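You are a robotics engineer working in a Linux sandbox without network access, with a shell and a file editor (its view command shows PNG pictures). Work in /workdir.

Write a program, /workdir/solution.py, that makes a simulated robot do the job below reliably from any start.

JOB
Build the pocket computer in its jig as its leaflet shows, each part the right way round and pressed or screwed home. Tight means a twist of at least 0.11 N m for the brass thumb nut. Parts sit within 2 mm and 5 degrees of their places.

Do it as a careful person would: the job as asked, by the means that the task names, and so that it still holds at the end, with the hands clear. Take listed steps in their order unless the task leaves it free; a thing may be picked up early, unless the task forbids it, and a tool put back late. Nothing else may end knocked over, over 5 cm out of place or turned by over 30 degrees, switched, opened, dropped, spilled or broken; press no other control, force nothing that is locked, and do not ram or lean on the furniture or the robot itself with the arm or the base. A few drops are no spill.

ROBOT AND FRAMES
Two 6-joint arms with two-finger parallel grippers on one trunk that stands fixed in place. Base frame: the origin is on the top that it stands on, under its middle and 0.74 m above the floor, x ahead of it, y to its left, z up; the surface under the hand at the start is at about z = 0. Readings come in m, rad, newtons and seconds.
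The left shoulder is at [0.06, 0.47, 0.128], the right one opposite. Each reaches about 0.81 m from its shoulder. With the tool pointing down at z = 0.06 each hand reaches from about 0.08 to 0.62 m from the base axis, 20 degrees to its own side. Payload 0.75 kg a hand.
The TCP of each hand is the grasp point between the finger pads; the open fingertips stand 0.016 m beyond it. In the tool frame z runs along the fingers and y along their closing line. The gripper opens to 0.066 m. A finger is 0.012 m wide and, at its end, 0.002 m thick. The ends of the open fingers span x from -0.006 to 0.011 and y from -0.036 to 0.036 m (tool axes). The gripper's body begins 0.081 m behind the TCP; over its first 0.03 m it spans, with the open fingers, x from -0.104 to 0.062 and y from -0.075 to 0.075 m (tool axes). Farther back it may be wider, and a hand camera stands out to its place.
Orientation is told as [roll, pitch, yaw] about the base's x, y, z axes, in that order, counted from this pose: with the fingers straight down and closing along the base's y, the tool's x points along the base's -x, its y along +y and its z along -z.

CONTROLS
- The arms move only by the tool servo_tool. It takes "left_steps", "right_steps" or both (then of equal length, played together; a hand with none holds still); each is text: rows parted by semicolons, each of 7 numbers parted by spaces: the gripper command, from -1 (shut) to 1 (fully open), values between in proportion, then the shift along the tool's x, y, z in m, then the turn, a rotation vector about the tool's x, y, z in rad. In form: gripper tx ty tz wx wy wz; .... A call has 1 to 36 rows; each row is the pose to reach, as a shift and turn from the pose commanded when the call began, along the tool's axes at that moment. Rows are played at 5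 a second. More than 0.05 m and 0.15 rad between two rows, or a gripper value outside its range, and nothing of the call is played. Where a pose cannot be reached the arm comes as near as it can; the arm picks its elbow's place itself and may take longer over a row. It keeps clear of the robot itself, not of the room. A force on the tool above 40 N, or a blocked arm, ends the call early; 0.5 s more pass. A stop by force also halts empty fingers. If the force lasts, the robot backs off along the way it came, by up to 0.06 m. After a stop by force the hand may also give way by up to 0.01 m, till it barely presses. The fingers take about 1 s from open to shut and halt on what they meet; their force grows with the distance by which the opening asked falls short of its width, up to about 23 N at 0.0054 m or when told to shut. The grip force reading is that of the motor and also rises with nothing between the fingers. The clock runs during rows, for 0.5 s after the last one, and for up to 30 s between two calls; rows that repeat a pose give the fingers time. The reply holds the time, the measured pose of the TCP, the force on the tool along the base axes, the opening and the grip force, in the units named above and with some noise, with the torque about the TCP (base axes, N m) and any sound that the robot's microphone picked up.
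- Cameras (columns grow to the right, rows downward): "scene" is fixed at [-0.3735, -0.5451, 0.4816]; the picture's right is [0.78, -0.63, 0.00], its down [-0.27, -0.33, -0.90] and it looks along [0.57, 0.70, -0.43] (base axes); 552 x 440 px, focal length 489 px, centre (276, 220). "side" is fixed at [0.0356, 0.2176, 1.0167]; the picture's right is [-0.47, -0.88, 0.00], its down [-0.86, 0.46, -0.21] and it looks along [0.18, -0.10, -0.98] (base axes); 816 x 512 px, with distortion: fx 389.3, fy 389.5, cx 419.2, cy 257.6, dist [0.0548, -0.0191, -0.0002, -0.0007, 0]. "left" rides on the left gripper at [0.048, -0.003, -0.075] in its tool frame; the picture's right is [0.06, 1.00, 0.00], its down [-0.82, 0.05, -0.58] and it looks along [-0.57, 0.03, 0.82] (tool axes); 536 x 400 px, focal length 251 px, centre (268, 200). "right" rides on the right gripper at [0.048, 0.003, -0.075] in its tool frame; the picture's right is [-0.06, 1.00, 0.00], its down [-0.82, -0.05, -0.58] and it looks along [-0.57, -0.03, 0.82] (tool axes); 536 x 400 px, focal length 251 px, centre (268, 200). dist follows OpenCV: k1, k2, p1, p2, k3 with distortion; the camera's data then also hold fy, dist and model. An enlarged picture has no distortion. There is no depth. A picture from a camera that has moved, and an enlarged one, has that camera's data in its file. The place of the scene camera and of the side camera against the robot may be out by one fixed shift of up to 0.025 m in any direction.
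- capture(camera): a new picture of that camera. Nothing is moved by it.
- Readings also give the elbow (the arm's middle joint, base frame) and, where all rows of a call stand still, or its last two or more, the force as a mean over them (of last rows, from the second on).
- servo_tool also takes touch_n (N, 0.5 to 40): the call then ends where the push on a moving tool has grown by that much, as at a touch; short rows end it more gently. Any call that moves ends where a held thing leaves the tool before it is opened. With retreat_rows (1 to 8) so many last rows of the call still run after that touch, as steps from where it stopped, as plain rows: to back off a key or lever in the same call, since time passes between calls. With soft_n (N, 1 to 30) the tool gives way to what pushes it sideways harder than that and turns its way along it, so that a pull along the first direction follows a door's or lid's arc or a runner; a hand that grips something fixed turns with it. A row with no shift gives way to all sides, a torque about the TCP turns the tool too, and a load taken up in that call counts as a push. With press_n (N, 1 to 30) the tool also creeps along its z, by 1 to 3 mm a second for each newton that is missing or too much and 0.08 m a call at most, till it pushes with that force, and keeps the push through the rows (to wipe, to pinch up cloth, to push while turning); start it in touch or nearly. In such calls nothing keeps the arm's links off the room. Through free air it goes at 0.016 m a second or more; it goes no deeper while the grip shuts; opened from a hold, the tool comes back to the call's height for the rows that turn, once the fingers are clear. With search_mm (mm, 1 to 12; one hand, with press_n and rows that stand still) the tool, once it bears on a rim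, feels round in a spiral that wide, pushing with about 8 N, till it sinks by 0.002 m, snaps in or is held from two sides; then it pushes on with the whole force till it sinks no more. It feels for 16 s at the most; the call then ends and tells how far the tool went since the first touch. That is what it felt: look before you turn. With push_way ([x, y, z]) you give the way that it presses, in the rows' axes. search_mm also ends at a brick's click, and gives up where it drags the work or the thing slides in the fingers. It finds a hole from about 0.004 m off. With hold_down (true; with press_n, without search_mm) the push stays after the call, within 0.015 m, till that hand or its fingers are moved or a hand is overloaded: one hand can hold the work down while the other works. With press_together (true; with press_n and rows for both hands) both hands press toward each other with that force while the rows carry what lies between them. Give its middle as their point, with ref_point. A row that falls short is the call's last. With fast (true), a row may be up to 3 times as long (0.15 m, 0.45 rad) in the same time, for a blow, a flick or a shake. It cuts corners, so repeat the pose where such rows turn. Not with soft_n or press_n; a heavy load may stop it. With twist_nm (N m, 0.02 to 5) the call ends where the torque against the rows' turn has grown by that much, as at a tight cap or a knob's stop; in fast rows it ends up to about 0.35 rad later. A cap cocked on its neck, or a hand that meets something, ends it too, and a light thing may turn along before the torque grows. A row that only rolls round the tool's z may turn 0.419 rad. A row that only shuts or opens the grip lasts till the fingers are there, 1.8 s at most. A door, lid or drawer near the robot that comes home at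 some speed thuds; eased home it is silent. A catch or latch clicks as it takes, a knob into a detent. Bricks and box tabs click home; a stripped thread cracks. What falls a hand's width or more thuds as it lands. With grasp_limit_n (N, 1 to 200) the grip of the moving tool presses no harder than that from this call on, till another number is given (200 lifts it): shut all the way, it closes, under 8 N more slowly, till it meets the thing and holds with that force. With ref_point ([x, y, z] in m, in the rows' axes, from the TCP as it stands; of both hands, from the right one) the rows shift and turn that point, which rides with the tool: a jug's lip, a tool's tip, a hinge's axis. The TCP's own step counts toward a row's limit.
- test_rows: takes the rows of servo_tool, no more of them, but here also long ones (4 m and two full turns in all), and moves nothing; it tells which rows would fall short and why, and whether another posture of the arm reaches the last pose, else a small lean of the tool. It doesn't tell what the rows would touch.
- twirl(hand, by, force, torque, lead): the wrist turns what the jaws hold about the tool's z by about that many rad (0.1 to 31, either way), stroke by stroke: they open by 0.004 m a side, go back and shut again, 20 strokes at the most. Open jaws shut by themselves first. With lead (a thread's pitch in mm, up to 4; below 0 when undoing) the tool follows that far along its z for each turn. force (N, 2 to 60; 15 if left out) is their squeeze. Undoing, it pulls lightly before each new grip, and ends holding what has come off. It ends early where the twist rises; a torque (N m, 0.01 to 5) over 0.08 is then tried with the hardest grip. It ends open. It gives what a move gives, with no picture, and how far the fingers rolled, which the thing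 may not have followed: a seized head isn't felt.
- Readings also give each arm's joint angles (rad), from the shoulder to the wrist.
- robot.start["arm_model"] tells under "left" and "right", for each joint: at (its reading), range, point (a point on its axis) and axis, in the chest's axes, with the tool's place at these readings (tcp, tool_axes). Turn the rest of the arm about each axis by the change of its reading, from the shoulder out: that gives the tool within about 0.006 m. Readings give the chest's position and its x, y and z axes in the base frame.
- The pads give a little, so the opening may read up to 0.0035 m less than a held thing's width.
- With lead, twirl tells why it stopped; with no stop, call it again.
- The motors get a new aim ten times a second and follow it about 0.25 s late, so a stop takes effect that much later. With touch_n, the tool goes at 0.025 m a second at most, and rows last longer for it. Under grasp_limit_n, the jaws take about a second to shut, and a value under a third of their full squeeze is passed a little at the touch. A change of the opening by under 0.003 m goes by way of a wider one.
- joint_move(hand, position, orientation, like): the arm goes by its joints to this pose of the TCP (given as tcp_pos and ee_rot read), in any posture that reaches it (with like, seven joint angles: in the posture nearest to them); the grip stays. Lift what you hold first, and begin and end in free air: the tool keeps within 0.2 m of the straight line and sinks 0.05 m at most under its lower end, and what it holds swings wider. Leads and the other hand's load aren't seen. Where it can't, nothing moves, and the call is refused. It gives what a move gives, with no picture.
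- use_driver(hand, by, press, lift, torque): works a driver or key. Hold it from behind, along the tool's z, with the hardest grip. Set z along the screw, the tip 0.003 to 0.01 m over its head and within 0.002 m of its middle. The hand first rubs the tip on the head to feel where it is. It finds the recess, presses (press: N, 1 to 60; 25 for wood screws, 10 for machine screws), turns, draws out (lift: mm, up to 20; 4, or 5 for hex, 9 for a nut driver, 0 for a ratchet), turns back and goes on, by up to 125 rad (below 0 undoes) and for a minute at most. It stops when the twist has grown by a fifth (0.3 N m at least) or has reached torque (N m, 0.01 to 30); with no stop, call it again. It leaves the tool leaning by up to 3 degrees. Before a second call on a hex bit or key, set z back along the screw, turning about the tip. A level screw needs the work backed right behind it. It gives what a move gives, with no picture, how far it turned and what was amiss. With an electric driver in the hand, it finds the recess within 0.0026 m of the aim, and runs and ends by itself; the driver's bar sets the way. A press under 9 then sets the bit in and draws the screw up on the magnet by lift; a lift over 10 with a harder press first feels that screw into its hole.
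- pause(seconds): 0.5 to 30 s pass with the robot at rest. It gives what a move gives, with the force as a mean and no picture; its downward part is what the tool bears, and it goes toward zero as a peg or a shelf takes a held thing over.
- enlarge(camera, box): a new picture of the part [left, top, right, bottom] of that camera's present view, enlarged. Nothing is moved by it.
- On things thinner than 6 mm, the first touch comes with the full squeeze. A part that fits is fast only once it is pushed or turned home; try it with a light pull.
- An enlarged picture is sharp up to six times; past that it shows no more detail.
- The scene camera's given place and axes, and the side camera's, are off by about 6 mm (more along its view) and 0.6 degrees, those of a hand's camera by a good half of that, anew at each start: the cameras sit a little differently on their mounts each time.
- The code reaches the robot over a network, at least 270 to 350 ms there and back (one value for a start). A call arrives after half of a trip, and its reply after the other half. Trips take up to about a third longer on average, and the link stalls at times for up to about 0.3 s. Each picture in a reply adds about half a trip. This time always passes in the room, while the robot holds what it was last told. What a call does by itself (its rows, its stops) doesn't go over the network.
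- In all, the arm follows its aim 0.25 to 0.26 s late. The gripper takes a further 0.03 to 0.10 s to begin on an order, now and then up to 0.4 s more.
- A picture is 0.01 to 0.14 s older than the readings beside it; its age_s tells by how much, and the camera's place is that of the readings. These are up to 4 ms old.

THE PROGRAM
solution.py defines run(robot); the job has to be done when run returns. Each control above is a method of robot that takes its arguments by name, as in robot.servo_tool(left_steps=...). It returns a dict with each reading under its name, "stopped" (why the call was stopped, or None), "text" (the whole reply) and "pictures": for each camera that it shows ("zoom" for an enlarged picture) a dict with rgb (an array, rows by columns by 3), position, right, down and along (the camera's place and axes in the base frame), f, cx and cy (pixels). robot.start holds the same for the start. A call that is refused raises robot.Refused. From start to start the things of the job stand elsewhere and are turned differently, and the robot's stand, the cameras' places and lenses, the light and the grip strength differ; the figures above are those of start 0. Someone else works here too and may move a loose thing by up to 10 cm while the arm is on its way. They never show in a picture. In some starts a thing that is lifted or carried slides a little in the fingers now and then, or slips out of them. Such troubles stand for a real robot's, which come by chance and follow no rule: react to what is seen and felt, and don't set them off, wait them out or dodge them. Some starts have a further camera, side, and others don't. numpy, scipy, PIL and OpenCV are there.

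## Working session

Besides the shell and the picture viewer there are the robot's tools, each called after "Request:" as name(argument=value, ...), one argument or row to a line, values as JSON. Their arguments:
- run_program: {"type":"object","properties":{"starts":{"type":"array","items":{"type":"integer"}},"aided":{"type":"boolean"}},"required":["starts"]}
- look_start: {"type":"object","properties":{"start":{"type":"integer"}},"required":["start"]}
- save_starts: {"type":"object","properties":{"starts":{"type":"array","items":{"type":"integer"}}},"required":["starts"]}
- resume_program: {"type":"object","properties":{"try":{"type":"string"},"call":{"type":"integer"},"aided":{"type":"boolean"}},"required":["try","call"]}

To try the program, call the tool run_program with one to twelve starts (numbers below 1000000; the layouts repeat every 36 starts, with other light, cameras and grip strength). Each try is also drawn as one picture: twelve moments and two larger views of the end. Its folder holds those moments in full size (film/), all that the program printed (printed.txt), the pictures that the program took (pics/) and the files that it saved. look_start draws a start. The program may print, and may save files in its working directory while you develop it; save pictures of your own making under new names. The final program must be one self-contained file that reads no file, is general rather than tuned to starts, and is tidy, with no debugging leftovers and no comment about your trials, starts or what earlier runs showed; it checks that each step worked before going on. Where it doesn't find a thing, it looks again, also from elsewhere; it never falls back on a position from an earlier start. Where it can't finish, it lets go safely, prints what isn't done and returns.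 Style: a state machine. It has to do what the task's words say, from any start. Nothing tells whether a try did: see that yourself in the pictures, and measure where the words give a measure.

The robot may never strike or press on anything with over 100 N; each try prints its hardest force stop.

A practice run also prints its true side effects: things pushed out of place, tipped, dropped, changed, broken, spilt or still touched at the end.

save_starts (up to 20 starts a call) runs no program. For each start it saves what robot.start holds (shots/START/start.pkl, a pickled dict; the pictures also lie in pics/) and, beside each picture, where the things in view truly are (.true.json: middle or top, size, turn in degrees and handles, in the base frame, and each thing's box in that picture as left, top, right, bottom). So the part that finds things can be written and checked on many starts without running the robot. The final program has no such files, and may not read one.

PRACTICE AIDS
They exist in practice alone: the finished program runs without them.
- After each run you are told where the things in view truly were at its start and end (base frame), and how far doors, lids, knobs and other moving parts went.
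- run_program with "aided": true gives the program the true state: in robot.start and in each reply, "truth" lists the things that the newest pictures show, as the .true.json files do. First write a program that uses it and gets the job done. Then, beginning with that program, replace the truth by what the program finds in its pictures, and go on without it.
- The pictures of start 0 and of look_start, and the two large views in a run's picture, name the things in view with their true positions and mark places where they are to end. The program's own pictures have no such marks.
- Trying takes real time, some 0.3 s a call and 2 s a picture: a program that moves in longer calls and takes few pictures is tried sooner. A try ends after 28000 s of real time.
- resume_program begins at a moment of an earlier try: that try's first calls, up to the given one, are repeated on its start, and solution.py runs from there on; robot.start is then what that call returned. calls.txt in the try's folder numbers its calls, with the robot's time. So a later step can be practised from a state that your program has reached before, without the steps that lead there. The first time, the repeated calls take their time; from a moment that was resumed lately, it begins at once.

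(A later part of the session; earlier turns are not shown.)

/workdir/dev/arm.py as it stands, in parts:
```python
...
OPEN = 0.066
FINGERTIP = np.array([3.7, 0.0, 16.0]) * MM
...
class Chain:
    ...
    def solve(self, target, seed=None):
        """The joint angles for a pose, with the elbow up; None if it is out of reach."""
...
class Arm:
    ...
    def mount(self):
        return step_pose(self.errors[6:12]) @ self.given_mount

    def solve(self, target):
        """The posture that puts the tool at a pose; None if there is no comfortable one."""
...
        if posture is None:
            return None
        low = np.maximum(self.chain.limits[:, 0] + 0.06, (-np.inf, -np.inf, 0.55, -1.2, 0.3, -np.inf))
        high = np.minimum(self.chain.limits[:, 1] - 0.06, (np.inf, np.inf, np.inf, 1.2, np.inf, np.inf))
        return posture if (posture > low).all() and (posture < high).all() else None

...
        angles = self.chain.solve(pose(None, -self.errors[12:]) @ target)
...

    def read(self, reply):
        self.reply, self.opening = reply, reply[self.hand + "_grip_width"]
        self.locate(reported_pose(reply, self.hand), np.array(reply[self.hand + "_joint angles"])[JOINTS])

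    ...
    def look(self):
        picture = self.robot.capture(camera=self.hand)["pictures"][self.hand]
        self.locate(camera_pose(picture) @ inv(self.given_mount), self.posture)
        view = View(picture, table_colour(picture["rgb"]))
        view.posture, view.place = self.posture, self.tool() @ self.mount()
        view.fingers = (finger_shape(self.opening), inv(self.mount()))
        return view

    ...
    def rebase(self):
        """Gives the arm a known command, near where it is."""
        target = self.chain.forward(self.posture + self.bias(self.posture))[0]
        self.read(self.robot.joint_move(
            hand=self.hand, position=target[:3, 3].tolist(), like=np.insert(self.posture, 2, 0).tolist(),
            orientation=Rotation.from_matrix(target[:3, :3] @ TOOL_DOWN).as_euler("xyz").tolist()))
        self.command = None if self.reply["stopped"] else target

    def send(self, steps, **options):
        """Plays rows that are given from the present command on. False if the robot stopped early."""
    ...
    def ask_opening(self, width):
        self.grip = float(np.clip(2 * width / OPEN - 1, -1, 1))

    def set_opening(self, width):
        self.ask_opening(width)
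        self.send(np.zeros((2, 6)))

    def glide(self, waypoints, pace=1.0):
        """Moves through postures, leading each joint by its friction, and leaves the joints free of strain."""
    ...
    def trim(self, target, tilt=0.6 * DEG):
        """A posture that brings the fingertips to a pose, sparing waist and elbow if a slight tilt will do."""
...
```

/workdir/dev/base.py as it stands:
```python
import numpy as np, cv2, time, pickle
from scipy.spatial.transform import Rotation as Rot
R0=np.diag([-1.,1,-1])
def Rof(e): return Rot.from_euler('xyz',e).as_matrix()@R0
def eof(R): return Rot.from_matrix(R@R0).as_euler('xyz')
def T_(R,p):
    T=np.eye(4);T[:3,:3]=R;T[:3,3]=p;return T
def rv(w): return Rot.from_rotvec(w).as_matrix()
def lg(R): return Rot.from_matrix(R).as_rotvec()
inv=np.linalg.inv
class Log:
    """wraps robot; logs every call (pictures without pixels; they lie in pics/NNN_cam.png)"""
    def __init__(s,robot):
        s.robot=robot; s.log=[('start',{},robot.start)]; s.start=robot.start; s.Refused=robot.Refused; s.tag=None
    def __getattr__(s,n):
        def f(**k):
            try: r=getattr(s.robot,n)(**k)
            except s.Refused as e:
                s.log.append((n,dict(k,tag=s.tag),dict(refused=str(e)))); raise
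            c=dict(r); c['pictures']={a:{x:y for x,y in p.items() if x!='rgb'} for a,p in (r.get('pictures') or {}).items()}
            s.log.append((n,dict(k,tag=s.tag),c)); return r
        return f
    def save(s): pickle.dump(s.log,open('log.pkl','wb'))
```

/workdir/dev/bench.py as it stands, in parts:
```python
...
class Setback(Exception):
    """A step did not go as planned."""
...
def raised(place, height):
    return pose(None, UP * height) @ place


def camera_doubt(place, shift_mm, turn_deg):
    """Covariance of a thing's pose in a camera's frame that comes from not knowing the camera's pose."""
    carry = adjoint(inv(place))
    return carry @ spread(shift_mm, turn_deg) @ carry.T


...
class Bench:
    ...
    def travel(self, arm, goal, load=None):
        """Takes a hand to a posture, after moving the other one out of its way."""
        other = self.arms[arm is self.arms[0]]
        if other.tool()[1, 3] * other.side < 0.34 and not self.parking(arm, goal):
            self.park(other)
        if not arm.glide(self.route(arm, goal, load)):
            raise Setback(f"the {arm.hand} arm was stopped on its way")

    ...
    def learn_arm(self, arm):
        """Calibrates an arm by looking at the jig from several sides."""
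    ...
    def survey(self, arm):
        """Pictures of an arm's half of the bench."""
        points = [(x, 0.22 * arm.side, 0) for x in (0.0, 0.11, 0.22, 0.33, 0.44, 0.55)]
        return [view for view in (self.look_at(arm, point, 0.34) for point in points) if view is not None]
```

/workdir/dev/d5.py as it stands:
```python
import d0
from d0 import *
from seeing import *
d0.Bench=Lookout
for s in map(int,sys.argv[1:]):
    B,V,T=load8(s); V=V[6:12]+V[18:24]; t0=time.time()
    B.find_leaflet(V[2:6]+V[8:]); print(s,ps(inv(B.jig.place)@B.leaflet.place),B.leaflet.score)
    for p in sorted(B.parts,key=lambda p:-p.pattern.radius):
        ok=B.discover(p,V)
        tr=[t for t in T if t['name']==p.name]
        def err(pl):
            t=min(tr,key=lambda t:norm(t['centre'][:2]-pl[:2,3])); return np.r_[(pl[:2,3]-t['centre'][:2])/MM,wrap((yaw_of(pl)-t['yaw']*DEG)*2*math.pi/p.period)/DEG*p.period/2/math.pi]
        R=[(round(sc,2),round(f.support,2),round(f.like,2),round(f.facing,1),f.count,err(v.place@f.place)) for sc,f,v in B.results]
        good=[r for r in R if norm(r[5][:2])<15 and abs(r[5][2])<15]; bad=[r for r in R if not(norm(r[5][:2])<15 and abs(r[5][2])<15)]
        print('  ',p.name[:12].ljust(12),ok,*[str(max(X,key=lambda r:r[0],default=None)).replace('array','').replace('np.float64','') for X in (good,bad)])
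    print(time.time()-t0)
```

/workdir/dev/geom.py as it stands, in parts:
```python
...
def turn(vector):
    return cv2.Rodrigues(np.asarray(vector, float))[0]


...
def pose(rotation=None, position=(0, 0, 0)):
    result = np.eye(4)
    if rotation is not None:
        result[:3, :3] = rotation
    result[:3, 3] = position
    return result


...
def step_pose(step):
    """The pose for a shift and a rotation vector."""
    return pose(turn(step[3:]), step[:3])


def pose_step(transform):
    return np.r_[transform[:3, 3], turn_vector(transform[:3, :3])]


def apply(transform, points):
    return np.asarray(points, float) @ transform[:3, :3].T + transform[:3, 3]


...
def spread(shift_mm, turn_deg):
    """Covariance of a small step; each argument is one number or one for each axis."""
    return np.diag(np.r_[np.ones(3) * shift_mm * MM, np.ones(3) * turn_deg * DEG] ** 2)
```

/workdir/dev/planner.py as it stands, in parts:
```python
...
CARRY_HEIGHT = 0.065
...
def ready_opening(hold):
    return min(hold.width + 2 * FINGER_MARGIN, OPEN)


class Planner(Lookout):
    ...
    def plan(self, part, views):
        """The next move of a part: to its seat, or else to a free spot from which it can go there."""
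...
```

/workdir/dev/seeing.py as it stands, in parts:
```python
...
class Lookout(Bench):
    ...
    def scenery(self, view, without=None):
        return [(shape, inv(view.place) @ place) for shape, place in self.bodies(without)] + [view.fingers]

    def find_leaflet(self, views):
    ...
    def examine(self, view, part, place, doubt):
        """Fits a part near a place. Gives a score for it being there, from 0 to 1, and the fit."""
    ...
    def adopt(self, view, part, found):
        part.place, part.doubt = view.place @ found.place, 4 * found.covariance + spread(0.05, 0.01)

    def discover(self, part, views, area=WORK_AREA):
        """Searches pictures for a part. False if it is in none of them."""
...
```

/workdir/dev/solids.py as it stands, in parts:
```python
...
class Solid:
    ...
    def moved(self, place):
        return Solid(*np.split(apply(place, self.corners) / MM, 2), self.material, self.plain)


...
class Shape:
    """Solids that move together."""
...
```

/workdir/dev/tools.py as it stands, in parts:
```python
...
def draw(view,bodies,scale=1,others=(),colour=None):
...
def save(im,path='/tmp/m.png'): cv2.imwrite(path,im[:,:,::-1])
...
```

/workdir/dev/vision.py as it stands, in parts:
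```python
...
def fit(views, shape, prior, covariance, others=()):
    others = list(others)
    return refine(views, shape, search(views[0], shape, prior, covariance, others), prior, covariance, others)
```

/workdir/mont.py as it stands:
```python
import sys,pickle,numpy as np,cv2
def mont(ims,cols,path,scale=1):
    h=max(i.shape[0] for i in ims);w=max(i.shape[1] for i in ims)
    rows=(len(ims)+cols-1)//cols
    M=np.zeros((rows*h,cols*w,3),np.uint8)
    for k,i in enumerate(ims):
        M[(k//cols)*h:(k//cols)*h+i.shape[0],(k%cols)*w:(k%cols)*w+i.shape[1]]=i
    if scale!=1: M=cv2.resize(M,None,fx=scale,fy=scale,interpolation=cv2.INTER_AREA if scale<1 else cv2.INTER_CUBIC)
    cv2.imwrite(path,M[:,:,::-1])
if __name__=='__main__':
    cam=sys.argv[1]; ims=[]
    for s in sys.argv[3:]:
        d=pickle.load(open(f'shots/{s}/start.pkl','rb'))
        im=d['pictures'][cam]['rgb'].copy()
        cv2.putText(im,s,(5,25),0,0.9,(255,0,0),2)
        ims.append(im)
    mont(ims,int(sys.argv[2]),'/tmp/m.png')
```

```bash
cd /workdir
cd dev; cat > handling.py <<'E'
from planner import *

# ---------------------------------------------------------------------------- taking and placing


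def note(*words):
    pass


def offset(target, place):
    """The step from a target to a place, in mm and degrees."""
    return pose_step(inv(target) @ place) / np.repeat([MM, DEG], 3)


class Handler(Planner):

    def go(self, arm, tool, pace=1.0):
        """Moves the tool along a short, straight way."""
        way = pose_step(inv(arm.tool()) @ tool)
        if norm(way[:3]) < 0.008 and norm(way[3:]) < 5 * DEG:
            waypoints = [arm.trim(tool)]
        else:
            count = 1 + int(norm(way[:3]) / 0.025)
            waypoints = [arm.reach(arm.tool() @ step_pose(way * (k + 1) / count)) for k in range(count)]
        if any(posture is None for posture in waypoints) or not arm.glide(waypoints, pace):
            raise Setback(f"the {arm.hand} arm could not move as planned")

    def rise(self, arm, height):
        """Lifts the fingertips to a height."""
        tool = arm.tool()
        missing = height - apply(tool, FINGERTIP)[2]
        if missing > 0.003:
            self.go(arm, raised(tool, missing))

    def follow(self, view, part, shift_mm, turn_deg):
        """Fits a loose part near where it was last seen."""
        doubt = part.doubt + camera_doubt(inv(view.place) @ part.place, shift_mm, turn_deg) * 1
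        if part.period < 0.5:
            doubt[5], doubt[:, 5], doubt[5, 5] = 0, 0, 1e-8
        score, found = self.examine(view, part, part.place, doubt)
        note("follow", part.name, score, found, offset(part.place, view.place @ found.place), view, part)
        if score > 0.55:
            self.adopt(view, part, found)
        return score > 0.55

    def take(self, part, move):
        arm, hold = move.arm, move.hold
        part.place = move.source
        arm.ask_opening(OPEN)
        self.travel(arm, arm.reach(raised(part.place @ hold.tool, CARRY_HEIGHT - part.place[2, 3])))
        part.doubt = spread(*part.play)
        if not self.follow(arm.look(), part, 1, 0.2):
            raise Setback(f"the {part.name} is not where it was")
        arm.ask_opening(ready_opening(hold))
        self.go(arm, raised(part.place @ hold.tool, part.shape.high[2] + 0.006))
        self.follow(arm.look(), part, 0.5, 0.2)
        self.go(arm, part.place @ hold.tool, 0.5)
        for attempt in range(4):
            self.follow(arm.look(), part, 0.3, 0.1)
            miss = offset(part.place @ hold.tool, arm.tool())
            note("take miss", miss)
            if attempt == 3 or (abs(miss) < (1.5, 1.2, 0.8, 2, 2, 2)).all():
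                break
            self.go(arm, part.place @ hold.tool)
        self.in_hand = inv(arm.tool()) @ part.place
        arm.set_opening(0)
        note("closed", arm.opening / MM, arm.reply[arm.hand + "_grasp_force"])
        if not hold.width - 0.005 < arm.opening < hold.width + 0.002:
            raise Setback(f"the fingers did not close on the {part.name}")
        part.place = None
        self.hand_doubt = spread(1.2, (1.5, 1.5, 2 if part.period > 0.5 else 0.01))
        self.go(arm, raised(arm.tool(), CARRY_HEIGHT - move.source[2, 3]))
        self.view_held(arm, part)

    def view_held(self, arm, part, view=None):
        view = view or arm.look()
        prior = arm.tool() @ self.in_hand
        score, found = self.examine(view, part, prior, self.hand_doubt)
        note("held", part.name, score, found, offset(prior, view.place @ found.place), view, part)
        if score > 0.5:
            self.in_hand = arm.mount() @ found.place
            self.hand_doubt = 4 * found.covariance + spread(0.3, (0.4, 0.4, 0.4 if part.period > 0.5 else 0.01))
        return view

    def view_jig(self, arm, view, part, shift_mm, turn_deg):
        prior = inv(view.place) @ self.jig_now
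        others = [view.fingers, (part.shape, inv(arm.mount()) @ self.in_hand)]
        found = fit([view], self.assembly, prior, self.jig_doubt + camera_doubt(prior, shift_mm, turn_deg), others)
        note("jig", found.support, found.count, offset(self.jig_now, view.place @ found.place), view, (self.assembly, found.place, others))
        if found.support > 0.6:
            self.jig_now, self.jig_doubt = view.place @ found.place, 4 * found.covariance

    def misfit(self, arm, part, shift_mm=0.3, turn_deg=0.1):
        """Looks at a held part and the jig. Gives the part's offset from its seat."""
        view = self.view_held(arm, part)
        self.view_jig(arm, view, part, shift_mm, turn_deg)
        miss = offset(self.jig_now @ part.seat, arm.tool() @ self.in_hand)
        note("misfit", miss, arm.opening / MM)
        return miss

    def over_seat(self, part, height):
        return self.jig_now @ raised(part.seat, height) @ inv(self.in_hand)

    def bring(self, part, arm):
        self.jig_now, self.jig_doubt = self.jig.place, spread(0.5, 0.2)
        load = apply(self.in_hand, part.shape.corners)
        self.travel(arm, arm.reach(self.over_seat(part, CARRY_HEIGHT - part.seat[2, 3])), load)
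        self.misfit(arm, part, 1.5, 0.3)
        self.go(arm, self.over_seat(part, part.clear + 0.003))
        for attempt in range(6):
            miss = self.misfit(arm, part)
            if attempt == 5 or (norm(miss[:2]) < 0.6 and abs(miss[5]) < 0.5):
                break
            self.go(arm, self.over_seat(part, part.clear + 0.003))

    def record(self, part, place):
        part.built_in = place
        self.assembly = Shape(self.assembly.solids + [solid.moved(place) for solid in part.shape.solids])
E
python - <<'E'
s=open('arm.py').read()
s=s.replace('''    def read(self, reply):''','''    def reach(self, target):
        """The posture that puts the tool at a pose, comfortable or not; None if there is none."""
        angles = self.chain.solve(pose(None, -self.errors[12:]) @ target)
        return None if angles is None else angles - self.errors[:6]

    def read(self, reply):''')
a=s.index("        angles = self.chain.solve(pose(None, -self.errors[12:]) @ target)\n        if angles is None"); b=s.index("        low = np.maximum(self.chain.limits")
s=s[:a]+'''        posture = self.reach(target)
        if posture is None:
            return None
'''+s[b:]
open('arm.py','w').write(s)
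E
cat > harness.py <<'E'
"""dev only: logging, overlays, checkpoints"""
import sys,os,pickle,time,glob,traceback
from base import Log
import handling
from handling import *
from tools import draw,save
np.set_printoptions(precision=2,suppress=True,linewidth=200)
class H:
    out=None; robot=None; B=None; n=0; pics=True
def fmt(w):
    if isinstance(w,Fit): return f"[s{w.support:.2f} n{w.count} l{getattr(w,'like',0):.2f} v{getattr(w,'shown',0):.2f} f{getattr(w,'facing',0):.1f}]"
    if isinstance(w,(float,np.floating)): return f'{w:.2f}'
    return str(w)
def note(*words):
    words=list(words); tag=''
    if len(words)>2 and isinstance(words[-2],View):
        what=words.pop(); view=words.pop()
        if H.pics:
            if isinstance(what,Part): f=[w for w in words if isinstance(w,Fit)][0]; what=(what.shape,f.place,H.B.scenery(view,what))
            H.n+=1; tag=f' o{H.n:03d}'; os.makedirs('ov',exist_ok=True)
            cv2.imwrite(f'ov/{H.n:03d}.jpg',draw(view,[what[:2]],2,what[2])[:,:,::-1],[1,88])
    print(f'#{len(H.robot.log)-1+H.base}',*map(fmt,words),tag,file=H.out,flush=True)
def say(arm,tag=''):
    r=arm.reply; h=arm.hand
    note(tag,'F',np.array(r.get(h+'_mean force',r[h+'_force'])),'M',np.array(r[h+'_moment']),'w',arm.opening/MM,'|',r['stopped'],'|',extra(r))
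def extra(r):
    return ' / '.join(l for l in r['text'].split('\n') if l and not l.startswith(('left_','right_','time_s','chest')))
def checkpoint(name):
    B=H.B
    for a in B.arms: a.robot=None
    os.makedirs('ck',exist_ok=True); n=len(H.robot.log)-1+H.base
    pickle.dump((n,B),open(f'ck/{n}.pkl','wb'))
    for a in B.arms: a.robot=H.robot
    note('CHECKPOINT',name)
def start(robot,cls):
    """fresh start, or the state checkpointed at the moment resumed"""
    H.robot=robot=Log(robot); H.out=open('out.txt','w'); H.base=0
    for m in list(sys.modules.values()):
        if getattr(m,'note',None) is not None and '/workdir/dev' in (getattr(m,'__file__','') or '') and m.__name__!='harness': m.note=note
    if not os.path.exists('/workdir/resume.txt'):
        H.B=cls(robot); return H.B,True
    H.base,B=pickle.load(open(open('/workdir/resume.txt').read().strip(),'rb'))
    B.__class__=cls
    for a in B.arms: a.robot=robot
    for p,q in zip(B.parts,kit()):
        for k,v in q.__dict__.items():
            if k not in('place','doubt','built_in'): setattr(p,k,v)
    H.B=B; return B,False
def finish():
    H.robot.save(); H.out.close()
E
cat > ../solution.py <<'E'
import sys; sys.path.insert(0,'/workdir/dev')
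from harness import *
def run(robot):
    B,fresh=start(robot,Handler)
    try:
        if fresh:
            V=[]
            for a in B.arms: a.rebase()
            for a in B.arms: B.learn_arm(a); V.append(B.survey(a))
            B.find_leaflet(V[0][2:]+V[1][2:]); V=V[0]+V[1]
            for p in sorted(B.parts,key=lambda p:-p.pattern.radius): note(p.name,B.discover(p,V))
            B.V=V
        for p in B.parts[:7]:
            if p.built_in is not None: continue
            checkpoint(p.name)
            m=B.plan(p,B.V); a=m.arm; note('plan',a.hand,m.hold.tilt,m.cost)
            B.take(p,m); B.bring(p,a); say(a,'hover')
            checkpoint('hover '+p.name)
            B.go(a,B.over_seat(p,-.001),.3); say(a,'down'); B.misfit(a,p)
            for f in (6,15):
                a.send(np.zeros((10,6)),press_n=f); say(a,f'press {f}'); B.misfit(a,p)
            a.set_opening(m.hold.width+.005); say(a,'open'); B.misfit(a,p)
            a.send([(0,0,-.015,0,0,0),(0,0,-.04,0,0,0)]); a.ask_opening(OPEN); B.rise(a,.075)
            v=a.look(); prior=inv(v.place)@B.jig_now
            j=fit([v],B.assembly,prior,camera_doubt(prior,1,.3),[v.fingers,(p.shape,prior@p.seat)])
            f=fit([v],p.shape,j.place@p.seat,spread(1.5,2),[v.fingers,(B.assembly,j.place)])
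            note('seated',j.support,f,offset(j.place@p.seat,f.place),v,(p.shape,f.place,[v.fingers,(B.assembly,j.place)]))
            B.record(p,p.seat)
    except Exception: note(traceback.format_exc())
    finally: finish()
E
rm -f ../resume.txt; python -c "import harness"
```

```text
(no output)
```

Request:
run_program(
  starts=[1,13],
)

```text
start 1: the program ran to its end; ended at 385 s after 213 calls; force stops 0; side effects: none; picture: runs/010_start1/film.png
truly, at the start (base frame, m): main board middle [0.186, -0.184, 0.005], turned -106.0 degrees; round speaker middle [-0.007, -0.1, 0.006], turned 32.0 degrees; middle frame middle [0.207, 0.267, 0.012], turned -87.0 degrees; processor module middle [-0.004, -0.191, 0.004], turned 65.0 degrees; copper heat sink middle [0.272, -0.199, 0.005], turned -78.0 degrees; lithium cell middle [0.473, 0.243, 0.009], turned 81.0 degrees; lithium cell middle [0.034, 0.116, 0.009], turned -16.0 degrees; brass thumb nut middle [0.088, -0.24, 0.006], turned -28.0 degrees; brass thumb nut middle [0.255, -0.143, 0.006], turned 117.0 degrees; screen unit middle [0.373, 0.201, 0.006], turned -90.0 degrees; keyboard unit middle [0.268, -0.347, 0.006], turned -166.0 degrees; back shell middle [0.245, 0.0, 0.023], turned -90.0 degrees; pocket computer leaflet middle [0.567, -0.011, 0.133], turned -88.0 degrees; red banana plug middle [0.175, -0.438, 0.006], turned -1.0 degrees; yellow banana plug middle [0.241, -0.458, 0.006], turned -1.0 degrees; black banana plug middle [0.305, -0.483, 0.006], turned -1.0 degrees
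truly, at the end (base frame, m): main board middle [0.275, 0.0, 0.018], turned -90.0 degrees; round speaker middle [0.271, -0.03, 0.021], turned 94.0 degrees; middle frame middle [0.207, 0.267, 0.012], turned -87.0 degrees; processor module middle [0.271, 0.028, 0.02], turned -90.0 degrees; copper heat sink middle [0.271, 0.028, 0.027], turned 180.0 degrees; lithium cell middle [0.473, 0.243, 0.009], turned 81.0 degrees; lithium cell middle [0.212, 0.028, 0.02], turned -91.0 degrees; brass thumb nut middle [0.088, -0.24, 0.006], turned -28.0 degrees; brass thumb nut middle [0.255, -0.143, 0.006], turned 117.0 degrees; screen unit middle [0.373, 0.201, 0.006], turned -90.0 degrees; keyboard unit middle [0.268, -0.347, 0.006], turned -166.0 degrees; back shell middle [0.245, 0.0, 0.023], turned -90.0 degrees; yellow banana plug middle [0.241, -0.458, 0.006], turned -1.0 degrees; red banana plug middle [0.175, -0.438, 0.006], turned -1.0 degrees; black banana plug middle [0.305, -0.483, 0.006], turned -1.0 degrees; green banana plug middle [0.274, -0.628, 0.006], turned -1.0 degrees

start 13: the program ran to its end; ended at 379 s after 214 calls; force stops 0; side effects: none; picture: runs/010_start13/film.png
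truly, at the start (base frame, m): main board middle [0.208, -0.177, 0.005], turned -98.0 degrees; round speaker middle [0.11, -0.201, 0.006], turned -8.0 degrees; middle frame middle [0.198, 0.27, 0.012], turned -16.0 degrees; processor module middle [0.331, -0.349, 0.004], turned 152.0 degrees; copper heat sink middle [0.074, -0.283, 0.005], turned -37.0 degrees; lithium cell middle [0.418, -0.054, 0.009], turned -128.0 degrees; lithium cell middle [0.419, 0.326, 0.009], turned -73.0 degrees; brass thumb nut middle [0.184, -0.262, 0.006], turned 175.0 degrees; brass thumb nut middle [0.305, -0.126, 0.006], turned 33.0 degrees; screen unit middle [0.365, 0.201, 0.006], turned 102.0 degrees; keyboard unit middle [0.389, -0.22, 0.006], turned -103.0 degrees; back shell middle [0.245, 0.0, 0.023], turned -90.0 degrees; pocket computer leaflet middle [0.566, -0.006, 0.133], turned -88.0 degrees; yellow banana plug middle [0.241, -0.458, 0.006], turned -1.0 degrees; red banana plug middle [0.175, -0.438, 0.006], turned -1.0 degrees; black banana plug middle [0.305, -0.483, 0.006], turned -1.0 degrees
truly, at the end (base frame, m): main board middle [0.275, 0.0, 0.018], turned -90.0 degrees; round speaker middle [0.272, -0.029, 0.021], turned -99.0 degrees; middle frame middle [0.198, 0.27, 0.012], turned -16.0 degrees; processor module middle [0.272, 0.028, 0.02], turned -90.0 degrees; copper heat sink middle [0.271, 0.036, 0.027], turned 180.0 degrees; lithium cell middle [0.212, 0.029, 0.02], turned -90.0 degrees; lithium cell middle [0.481, 0.384, 0.009], turned 41.0 degrees; brass thumb nut middle [0.184, -0.262, 0.006], turned 175.0 degrees; brass thumb nut middle [0.305, -0.126, 0.006], turned 33.0 degrees; screen unit middle [0.365, 0.201, 0.006], turned 102.0 degrees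; keyboard unit middle [0.389, -0.22, 0.006], turned -103.0 degrees; yellow banana plug middle [0.241, -0.458, 0.006], turned -1.0 degrees; red banana plug middle [0.175, -0.438, 0.006], turned -1.0 degrees; black banana plug middle [0.305, -0.483, 0.006], turned -1.0 degrees; green banana plug middle [0.274, -0.628, 0.006], turned -1.0 degrees; scorched board middle [0.25, 0.605, 0.008], turned -97.0 degrees
```

```bash
cd /workdir/runs; cat 010_start1/out.txt | tr -s ' ' | cut -c1-260 | sed -n '12,200p' | head -120
```

```text
#52 CHECKPOINT main board 
#52 plan right 0 0.00 
#54 follow main board 0.83 [s0.86 n270 l0.81 v0.93 f1.0] [ 0.01 -1.05 0.84 0.02 0.08 0.13] o001
#56 follow main board 0.76 [s0.78 n423 l0.75 v0.88 f1.0] [-0.21 -0.18 0. 0.85 0.09 -0.02] o002
#58 follow main board 0.76 [s0.79 n473 l0.73 v0.83 f1.0] [-0.03 -0.11 0.15 0. 0.03 -0.01] o003
#58 take miss [-0.05 0.13 -1.48 -0.15 -0.08 -0.14] 
#60 follow main board 0.77 [s0.82 n471 l0.72 v0.83 f1.0] [-0. 0.18 0.05 0.03 -0.03 -0.01] o004
#60 take miss [ 0.04 0.2 -1.44 -0.16 0. 0.11] 
#62 follow main board 0.77 [s0.80 n471 l0.73 v0.83 f1.0] [-0.14 -0.09 0.01 -0.02 0.01 0. ] o005
#62 take miss [ 0. 0.2 -1.46 -0.18 0.19 0.08] 
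#64 follow main board 0.75 [s0.77 n464 l0.72 v0.83 f1.0] [ 0.24 -0.1 -0.21 0.05 -0.06 0.01] o006
#64 take miss [ 0.02 0.18 -1.45 -0.26 0.38 0.09] 
#65 closed 49.10 32.60 
#67 held main board 0.76 [s0.83 n454 l0.70 v0.80 f1.0] [ 1.65 -0.31 -0.04 0.1 -0.32 0.04] o007
#69 held main board 0.72 [s0.79 n454 l0.65 v0.80 f1.0] [ 0.07 -0.04 0.07 -0.21 -0.36 -0.03] o008
#69 jig 0.98 266 [-0.68 -0.29 0.13 0.42 0.03 0.05] o009
#69 misfit [-0.34 -1.52 52.57 -0.61 -0.38 0.08] 49.10 
#71 held main board 0.76 [s0.83 n447 l0.70 v0.80 f1.0] [0.07 0.01 0.16 0.05 0.12 0.01] o010
#71 jig 0.97 415 [ 0.31 -0.39 -0.37 0.06 -0.13 -0.04] o011
#71 misfit [-0.76 0.35 9.19 -0.06 0.25 -0.08] 49.10 
#73 held main board 0.77 [s0.84 n447 l0.71 v0.80 f1.0] [ 0.01 0. 0.02 0.02 -0.02 0.01] o012
#73 jig 0.96 419 [-0.02 0.09 -0.03 0.01 -0. 0.01] o013
#73 misfit [-0.37 0.15 9.34 -0.1 0.13 0.1 ] 49.10 
#73 hover F [-1.1 -2.1 -1.2] M [0.1 0.02 0.08] w 49.10 | None | right joints allow a turn about the tool's z of: [3.491, -2.443] 
#73 CHECKPOINT hover main board 
#74 down F [-3.1 -6.6 -1.9] M [ 0.06 -0.15 0. ] w 49.10 | None | right joints allow a turn about the tool's z of: [3.491, -2.443] 
#75 held main board 0.79 [s0.85 n443 l0.73 v0.80 f1.0] [-0. -0.01 0.04 -0.09 -0.04 -0.03] o014
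#75 jig 0.97 371 [-0.24 -0.07 0.27 -0.07 -0.02 -0.03] o015
#75 misfit [ 0.28 0.05 -0.04 0.2 0.15 -0.1 ] 49.10 
#76 press 6 F [-0.11 -0.64 7.14] M [-0.24 0.18 0.04] w 49.10 | None | right joints allow a turn about the tool's z of: [3.491, -2.443] 
#77 held main board 0.79 [s0.86 n444 l0.73 v0.80 f1.0] [ 0.01 0.01 0.01 0.05 -0.27 0.01] o016
#77 jig 0.97 372 [-0.42 0.06 -0.14 -0.07 -0.04 0.01] o017
#77 misfit [-0.55 0.44 -0.05 0.47 0.28 -0.13] 49.10 
#78 press 15 F [-0.53 -1.2 15.83] M [-0.51 0.4 0.01] w 49.10 | None | right joints allow a turn about the tool's z of: [3.491, -2.443] 
#79 held main board 0.77 [s0.83 n454 l0.72 v0.80 f1.0] [ 0.05 -0.01 0.05 -0.02 -0.32 -0.02] o018
#79 jig 0.96 365 [-0.1 0.15 0.07 -0.04 0. 0.02] o019
#79 misfit [-0.5 0.45 -0.01 0.59 0.34 -0.2 ] 49.10 
#80 open F [ 0.24 0.02 12.06] M [-0.26 0.37 0.02] w 55.20 | None | right joints allow a turn about the tool's z of: [3.491, -2.443] 
#81 held main board 0.59 [s0.50 n487 l0.70 v0.79 f1.0] [ 0.31 -0.89 1.61 -0.49 1.02 0.55] o020
#81 jig 0.95 391 [ 0.27 -0.03 -0.15 -0.07 -0.01 0.01] o021
#81 misfit [-1.55 0.77 -2.32 0.16 1.79 0.18] 55.20 
#85 seated 0.98 [s0.88 n272 l0.00 v0.00 f0.0] [-0.27 0.25 0.28 0.59 0.17 -0.28] o022
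#85 CHECKPOINT processor module 
#85 plan right 0 0.00 
#87 follow processor module 0.90 [s0.98 n97 l0.83 v1.00 f1.0] [-0.94 -0.32 -0.72 -0.02 -0.11 0.4 ] o023
#89 follow processor module 0.78 [s0.81 n129 l0.75 v1.00 f1.0] [-0.46 0.61 -0.42 0.41 -0.01 0.1 ] o024
#91 follow processor module 0.78 [s0.81 n144 l0.74 v1.00 f1.0] [ 0.15 -0.09 0.07 0.21 -0.47 -0.16] o025
#91 take miss [-2.1 0.18 0.49 -0.65 0.06 -0.03] 
#93 follow processor module 0.78 [s0.81 n141 l0.74 v1.00 f1.0] [-0.08 -0. -0.01 0.14 0.17 0.03] o026
#93 take miss [-2.23 -1.2 -0.74 0.58 -0.34 -0.02] 
#95 follow processor module 0.77 [s0.82 n142 l0.73 v1.00 f1.0] [-0.29 -0.02 -0.05 0.07 -0.15 -0.11] o027
#95 take miss [-1.11 -0. 0.46 -0.14 0.28 0.21] 
#96 closed 42.80 33.00 
#98 held processor module 0.60 [s0.85 n122 l0.66 v0.99 f0.0] [-0.07 -0.23 -0.33 0.01 0.14 -0.58] o028
#100 held processor module 0.61 [s0.77 n128 l0.75 v0.99 f0.0] [ 0.04 -0.14 0.31 -0.75 0.24 0.16] o029
#100 jig 0.88 497 [-0.89 0.67 -0.48 -0.14 -0.64 -0.2 ] o030
#100 misfit [ 1.65 0.64 52.52 -0.45 1.08 0.4 ] 42.80 
#102 held processor module 0.64 [s0.81 n113 l0.78 v0.99 f0.0] [ 0.02 0.35 0.09 0.06 -0.1 0.13] o031
#102 jig 0.80 460 [-0.06 0.16 -0.04 0.06 0.01 0.03] o032
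#102 misfit [-0.54 0.67 5.45 -0.04 -0.08 -0.05] 42.80 
#104 held processor module 0.66 [s0.86 n118 l0.78 v0.99 f0.0] [ 0. -0.09 0.05 0.67 -0.07 -0.06] o033
#104 jig 0.78 459 [-0.32 0.19 0.09 0.03 0.04 -0.01] o034
#104 misfit [ 0.32 -0.7 5.82 0.29 -0.39 0.15] 42.80 
#106 held processor module 0.64 [s0.81 n108 l0.78 v0.99 f0.0] [ 0.01 0.07 0.06 0.62 -0.04 -0.01] o035
#106 jig 0.79 461 [-0.04 -0.25 -0.12 -0.03 0.01 -0.01] o036
#106 misfit [ 0.2 0.14 6.69 1.17 -0.46 -0.23] 42.80 
#106 hover F [-3.7 -8.7 -1.6] M [ 0.04 -0.06 0.01] w 42.80 | None | right joints allow a turn about the tool's z of: [1.92, -4.189] 
#106 CHECKPOINT hover processor module 
#107 down F [-1.9 -4.2 0.8] M [-0.05 0.01 0.1 ] w 42.80 | None | right joints allow a turn about the tool's z of: [1.92, -4.014] 
#108 held processor module 0.66 [s0.88 n111 l0.78 v0.99 f0.0] [ 0.04 -0.15 0.13 -0.3 -0.47 -0.03] o037
#108 jig 0.75 426 [ 0.31 0.05 0.27 0.05 -0.02 -0. ] o038
#108 misfit [-2.41 -1.45 3.55 -0.25 -0.21 0.34] 42.80 
#109 press 6 F [1.3 3.73 7.89] M [-0.19 0.01 0.05] w 42.80 | None | right joints allow a turn about the tool's z of: [1.92, -4.014] 
#110 held processor module 0.67 [s0.89 n121 l0.78 v0.99 f0.0] [ 0.01 -0.11 0.15 -0.15 -0.1 -0.14] o039
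#110 jig 0.78 405 [-0. 0.21 -0.32 -0.03 0.03 0.03] o040
#110 misfit [-4.66 -0.55 3.41 -0.07 0.36 0.06] 42.80 
#111 press 15 F [ 0.51 2.95 15.52] M [-0.52 0.14 0.02] w 42.80 | None | right joints allow a turn about the tool's z of: [1.92, -4.014] 
#112 held processor module 0.65 [s0.89 n123 l0.75 v0.99 f0.0] [ 0.02 -0.05 0.1 -0.04 -0.2 -0.03] o041
#112 jig 0.79 396 [ 0.25 0.07 0.28 -0.05 0.01 -0.06] o042
#112 misfit [-4.75 -0.63 3.52 0.13 0.55 0.03] 42.80 
#113 open F [-2.25 -2.89 11.07] M [-0.08 0.05 -0.08] w 48.70 | None | right joints allow a turn about the tool's z of: [1.92, -4.014] 
#114 held processor module 0.58 [s0.44 n144 l0.76 v1.00 f1.0] [ 1.74 0.4 0.78 -1.77 -1.4 -0.57] o043
#114 jig 0.87 388 [ 1.23 -0.36 1.03 -0.31 0.41 0.47] o044
#114 misfit [-6.63 0.22 0.84 -1.31 -0.83 -0.99] 48.70 
#118 seated 0.87 [s0.72 n93 l0.00 v0.00 f0.0] [-5.29 -0.26 1.37 0.09 0.35 0.3 ] o045
#118 CHECKPOINT copper heat sink 
#118 plan right 0 0.00 
#120 follow copper heat sink 0.76 [s0.80 n135 l0.72 v1.00 f1.0] [-0. -1.39 -0.89 -0.02 -0.1 1.25] o046
#122 follow copper heat sink 0.56 [s0.65 n211 l0.48 v1.00 f1.0] [ 0.1 0.13 0.17 0.17 -0.22 0.05] o047
#124 follow copper heat sink 0.53 [s0.61 n249 l0.47 v1.00 f1.0] [-0.19 0.01 0.36 -0. 0.37 -0.07] o048
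#124 take miss [ 0.3 0.17 -0.72 0.01 0.08 -0.11] 
#125 closed 27.30 32.60 
#127 held copper heat sink 0.48 [s0.65 n243 l0.35 v1.00 f1.0] [-0.53 0.12 0.12 -0.22 0.96 -0.05] o049
#129 held copper heat sink 0.56 [s0.65 n244 l0.48 v1.00 f1.0] [-0.45 0.11 0.38 0.08 -0.79 -0.08] o050
#129 jig 0.82 524 [ 0.91 0.28 -0.14 0.22 0.35 0.04] o051
#129 misfit [-2.63 0.58 42.39 -0.06 -0.87 -0.12] 27.30 
#131 held copper heat sink 0.64 [s0.73 n243 l0.56 v1.00 f1.0] [-0.06 0.09 0.28 0.12 -0.14 0.13] o052
#131 jig 0.77 476 [ 0.21 -0.25 -0.01 -0.01 -0.03 0.03] o053
#131 misfit [-0.91 -1.28 2.64 -0.09 -0.1 0.18] 27.30 
#133 held copper heat sink 0.65 [s0.75 n225 l0.57 v1.00 f1.0] [-0.05 -0.02 0. 0.03 0.29 0.06] o054
#133 jig 0.78 467 [ 0.1 0.07 0.22 0.01 -0.01 0.01] o055
#133 misfit [ 0.35 0. 4.99 0.31 0.02 -0.16] 27.30 
#133 hover F [ 0.9 3.1 -0.5] M [ 0.06 -0.04 0.02] w 27.30 | None | right joints allow a turn about the tool's z of: [0.349, -5.585] 
#133 CHECKPOINT hover copper heat sink 
#134 down F [-1.5 -3.1 0. ] M [ 0.07 -0.09 -0.08] w 27.30 | None | right joints allow a turn about the tool's z of: [0.349, -5.585] 
#135 held copper heat sink 0.65 [s0.74 n220 l0.57 v1.00 f1.0] [-0.05 -0.01 0.09 -0.05 0.04 -0.15] o056
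#135 jig 0.77 485 [-0.14 0.15 0. -0.01 0.01 0. ] o057
#135 misfit [-0.19 -0.5 2.44 0.11 0.13 -0.09] 27.30 
#136 press 6 F [0.59 2.03 6.43] M [ 0.2 -0.04 -0.02] w 27.30 | None | right joints allow a turn about the tool's z of: [0.349, -5.585] 
#137 held copper heat sink 0.66 [s0.75 n242 l0.58 v1.00 f1.0] [ 0.09 0.01 -0.13 0.13 -0.23 0.1 ] o058
#137 jig 0.82 465 [ 0.05 -0.23 -0.19 -0.15 -0.03 0.09] o059
#137 misfit [-4.89 0.98 0.97 0.84 1.33 -0.15] 27.30 
#138 press 15 F [-0.53 0.74 15.09] M [-0.02 0.12 -0.05] w 27.30 | None | right joints allow a turn about the tool's z of: [0.349, -5.76] / heard: snap 
#139 held copper heat sink 0.61 [s0.66 n236 l0.56 v1.00 f1.0] [-0.02 -0.03 0.19 -0.29 0. -0.05] o060
#139 jig 0.83 461 [-0.63 0.46 0.28 -0.17 -0.08 0.07] o061
#139 misfit [-5.8 0.77 -0.87 0.86 2.05 -0.3 ] 27.30 
#140 open F [-1.25 1.16 10.23] M [-0.04 0. -0.07] w 33.00 | None | right joints allow a turn about the tool's z of: [0.349, -5.76] 
#141 held copper heat sink 0.28 [s0.14 n217 l0.56 v0.47 f1.0] [ 0.05 0.26 -0.05 -0.21 0.05 -0.01] o062
#141 jig 0.71 505 [-0.05 -0. -0.2 -0.07 -0.07 -0. ] o063
#141 misfit [-5.91 -1.5 -7.53 0.88 1.83 -0.05] 33.00 
```

```bash
cd /workdir/runs; cat > ../show.sh <<'E'
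#!/bin/bash
# show.sh run pattern
cat /workdir/runs/$1/out.txt | tr -s ' ' | sed -E 's/(left|right) joints allow a turn[^]]*\]( \/ )?//; s/\| None \|//' | grep -E "$2" | cut -c1-${3:-220}
E
chmod +x ../show.sh; ../show.sh 010_start1 'CHECK|misfit|press|down|open|seated|Error|Setback|closed|take miss' | sed -n '58,200p'; echo; ../show.sh 010_start13 'CHECKPOINT [^h]|misfit|press|down|seated|Error|Setback|closed'
```

```text
#156 misfit [-1.6 1.47 50.27 0.42 -0.02 -0.25] 26.50 
#158 misfit [-0.12 -1.01 6.84 -0.16 -0.52 -0.05] 26.50 
#160 misfit [-0.17 0.55 7.46 0. -0.9 -0.01] 26.50 
#160 CHECKPOINT hover round speaker 
#161 down F [ 2. 3.8 -0.3] M [-0.11 -0.02 0.03] w 26.50   
#162 misfit [-1.24 0.43 0.35 0.99 1.11 -0.06] 26.50 
#163 press 6 F [0.12 0.8 7.69] M [-0.24 0.14 -0.04] w 26.50   
#164 misfit [-1.2 0.58 0.24 0.78 1.58 -0.03] 26.50 
#165 press 15 F [-1.83 -2.57 16.61] M [-0.43 0.27 -0.06] w 26.50   
#166 misfit [-1.27 0.63 0.18 0.9 2.17 0. ] 26.50 
#167 open F [-0.91 -0.85 12.7 ] M [-0.33 0.21 -0.01] w 33.80   
#168 misfit [-3.11 1.31 -3.23 1.26 2.61 0.07] 33.80 
#172 seated 0.85 [s0.79 n39 l0.00 v0.00 f0.0] [ 0.36 0.18 0.49 0.45 -0.05 0.04] o083
#172 CHECKPOINT lithium cell 
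#179 take miss [ 2.76 0.6 -0.04 0.14 0.07 -0.14] 
#181 take miss [ 0.96 -0.22 1.61 0.57 -1.31 0.2 ] 
#183 take miss [ 0.39 -0.12 -0.02 0.94 -0.22 0.1 ] 
#184 closed 16.80 32.50 
#189 misfit [ 2.59 1.8 54.62 -0.12 -0.84 0.16] 16.80 
#191 misfit [-0.62 -0.77 19.57 -0.39 0.24 0.69] 16.80 
#193 misfit [-0.99 -0.69 17.11 0.69 1.32 -0.43] 16.80 
#195 misfit [ 1.36 -0.87 16.35 -0.46 0.12 0.4 ] 16.80 
#197 misfit [-1.94 0.81 16.58 6.5 1.08 -0.82] 16.80 
#199 misfit [ 0.49 1.35 19.15 3.93 0.45 0.24] 16.80 
#201 misfit [ 0.31 0.79 18.76 1.59 0. -0.18] 16.80 
#201 CHECKPOINT hover lithium cell 
#202 down F [-3. 5.1 2.1] M [-0.15 0.01 0.06] w 16.80   
#203 misfit [ 0.53 0.14 3.38 -2.13 -0.32 0.24] 16.80 
#204 press 6 F [-2.42 8.8 7.76] M [-0.16 -0.01 0.03] w 16.80  heard: snap 
#205 misfit [ 0.3 -0.08 1.89 -4.68 -0.33 -0.32] 16.80 
#206 press 15 F [-2.73 12.64 15.36] M [ 0.02 0.07 -0.03] w 16.80   
#207 misfit [ 0.58 -0.37 1.49 -6.19 -1.15 -0.06] 16.80 
#208 open F [-1.88 7.43 12.08] M [0.22 0.09 0.1 ] w 22.30   
#209 misfit [ 4.55 -0.61 1.53 -6.12 -2.13 0.32] 22.30 
#213 seated 0.85 [s0.95 n21 l0.00 v0.00 f0.0] [-0.28 0.12 0.36 -0.04 -0.05 -0.22] o112
#213 CHECKPOINT lithium cell 
ValueError: matmul: Input operand 0 does not have enough dimensions (has 0, gufunc core with signature (n?,k),(k,m?)->(n?,m?) requires 1)

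#52 CHECKPOINT main board 
#65 closed 49.00 32.90 
#69 misfit [ 0.68 -1.35 54.4 0.52 1.46 0.07] 48.70 
#71 misfit [ 1.99 -0.57 9.68 -0.63 -1.36 -0.31] 48.70 
#73 misfit [ 0.53 -0.08 7.09 -0.21 -0.54 0.05] 48.70 
#74 down F [2.6 6.6 0.5] M [-0.3 -0.06 -0.16] w 48.70   
#75 misfit [-0.44 -0.1 0.01 -0.19 -0.14 -0.16] 48.70 
#76 press 6 F [0.91 1.86 7.79] M [-0.28 0.05 -0.01] w 48.70   
#77 misfit [-0.54 0.05 -0.07 0. -0.05 -0.18] 48.70 
#78 press 15 F [-1.09 -3.68 15.74] M [-0.45 0.36 -0.01] w 48.70   
#79 misfit [-0.54 0.17 0. 0.14 0.07 -0.24] 48.70 
#81 misfit [-3.48 1.65 -8.73 0.55 0.73 -0.22] 54.90 
#85 seated 0.99 [s0.89 n285 l0.00 v0.00 f0.0] [-0.53 -0.13 -0.05 -0.02 -0.28 -0.16] o022
#85 CHECKPOINT processor module 
#94 closed 42.80 32.30 
#98 misfit [-0.89 -0.77 52.15 -0.36 0.56 0.03] 42.80 
#100 misfit [-1.54 1.72 8.21 0.07 0.26 -0.07] 42.80 
#102 misfit [ 1.34 0.11 7.07 -0.19 -1.28 0.33] 42.80 
#104 misfit [-0.37 0.18 3.58 0.54 -0.28 0.19] 42.80 
#105 down F [ -5.8 -11.1 -1.3] M [ 0.04 -0.07 -0.09] w 42.80   
#106 misfit [ 0.37 -0.44 4.02 0.24 -0.27 0.09] 42.80 
#107 press 6 F [-1.95 -3.87 7.46] M [ 0.12 0.04 -0.02] w 42.80   
#108 misfit [-1.09 0.48 2.45 0.36 0.18 0.11] 42.80 
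#109 press 15 F [-1.93 -3.72 16.19] M [-0.7 0.29 -0.02] w 42.80  heard: snap 
#110 misfit [-0.13 0.1 0.8 0.9 0.17 0.16] 42.80 
#112 misfit [-2.81 0.51 -0.12 1.18 0.72 0.23] 49.60 
#116 seated 0.92 [s0.84 n88 l0.00 v0.00 f0.0] [ 0.12 0.17 0.02 -0.15 0.81 0.32] o044
#116 CHECKPOINT copper heat sink 
#123 closed 27.30 32.60 
#127 misfit [ 1.12 -2.51 44.06 -0.22 -0.08 0.08] 27.30 
#129 misfit [ 1.13 -0.98 5.36 -0.14 0.27 0.09] 27.30 
#131 misfit [ 1.96 -1.23 2.38 -0.04 0.29 0.15] 27.30 
#133 misfit [ 0.83 -0.32 7.56 -0.2 -0.17 -0.11] 27.30 
#135 misfit [-0.19 0.23 4.21 -0.23 -0.07 -0.1 ] 27.30 
#136 down F [-1.2 -3.1 -0.5] M [0. 0.03 0.02] w 27.30   
#137 misfit [-0.78 -0.12 1.9 -0.24 0.12 0.19] 27.30 
#138 press 6 F [-0.15 -0.78 6.54] M [-0.05 0.12 0.04] w 27.30   
#139 misfit [-5.17 1.86 0.18 -0.02 1.09 -0.13] 27.30 
#140 press 15 F [ 0.07 -0.01 15.19] M [-0.39 0.19 0.06] w 27.30   
#141 misfit [-7.55 2.8 -0.33 0.04 0.77 -0.2 ] 27.30 
#143 misfit [-8.07 -1.38 -6.37 -0.28 0.4 -0.02] 33.20 
#147 seated 0.85 [s0.57 n122 l0.00 v0.00 f0.0] [-0.84 -0.97 0.43 0.18 -2.81 -0.59] o067
#147 CHECKPOINT round speaker 
#154 closed 26.40 32.90 
#158 misfit [-1.88 -0.59 49.21 -0.35 -0.57 -0.04] 26.40 
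#160 misfit [-1.18 0.2 7.94 -0.16 -0.06 -0.14] 26.40 
#162 misfit [-0.73 0.78 7.36 -0.08 -0.43 0.03] 26.40 
#164 misfit [-3.13 1.43 6.94 0.29 -0.69 -0.03] 26.40 
#166 misfit [-0.82 0.14 7.6 0.62 0.16 -0.04] 26.40 
#168 misfit [ 0.92 -0.34 7.75 0.09 -0.27 0.03] 26.40 
#170 misfit [0.4 0.23 7.33 0.72 0.32 0.1 ] 26.40 
#171 down F [2.5 5.4 0. ] M [-0.05 0.05 -0.01] w 26.40   
#172 misfit [-1.32 0.03 0.58 0.14 0.29 0.15] 26.40 
#173 press 6 F [1.14 1.92 7.66] M [-0.33 0.21 0. ] w 26.40   
#174 misfit [-2.44 0.85 0.25 0.32 0.55 0.98] 26.40 
#175 press 15 F [-0.99 -2.45 16.13] M [-0.57 0.34 0. ] w 26.40   
#176 misfit [-2.5 1. -0.05 0.37 -0.12 0.53] 26.40 
#178 misfit [-2.85 2. -6.03 -1.5 1.85 -0.51] 33.50 
#182 seated 0.75 [s0.97 n35 l0.00 v0.00 f0.0] [-0.68 -0.16 0.03 -0.14 -0.26 0.04] o094
#182 CHECKPOINT lithium cell 
#193 closed 16.70 33.10 
#197 misfit [-0.53 0.73 55.03 -0.26 0.16 -0.12] 16.70 
#199 misfit [ 0.18 -0.31 21.87 -0.45 -0.01 -0.35] 16.70 
#200 down F [-1. -6.2 0.8] M [ 0.12 -0.11 0.11] w 16.70   
#201 misfit [-0.19 -0.1 2.93 -1.25 0.67 0.45] 16.70 
#202 press 6 F [-0.93 -5.19 7.59] M [-0.28 -0.02 0.02] w 16.70  heard: snap 
#203 misfit [-0.47 0.85 1.51 5.14 1.34 0.5 ] 16.70 
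#204 press 15 F [-1.09 -5.45 16.38] M [-0.47 0.05 0. ] w 16.70   
#205 misfit [-0.59 3.43 1.35 21.84 1.21 0.4 ] 16.70 
#207 misfit [-3.2 5.65 -0.14 21.98 1.95 0.04] 22.90 
#211 seated 0.80 [s0.93 n30 l0.00 v0.00 f0.0] [-0.04 0.07 0.43 -0.04 0.18 0.34] o113
#211 CHECKPOINT lithium cell 
 raise Setback(f"the {part.name} is not where it was")
bench.Setback: the lithium cell is not where it was
```

```bash
cd /workdir; cat > ovm.py <<'E'
import sys,cv2,glob
from mont import mont
d=sys.argv[1]; cols=int(sys.argv[2]); sc=float(sys.argv[3]); ims=[]
for a in sys.argv[4:]:
    n,*c=a.split(':'); im=cv2.imread(f'/workdir/runs/{d}/ov/{int(n):03d}.jpg')[:,:,::-1].copy()
    if c: im=im[100:560,250:820].copy()
    cv2.putText(im,n,(5,25),0,.9,(255,0,0),2); ims.append(im)
mont(ims,cols,'/tmp/m.png',sc)
E
python ovm.py 010_start1 2 .75 4 13 35 36
```

```text
(no output)
```

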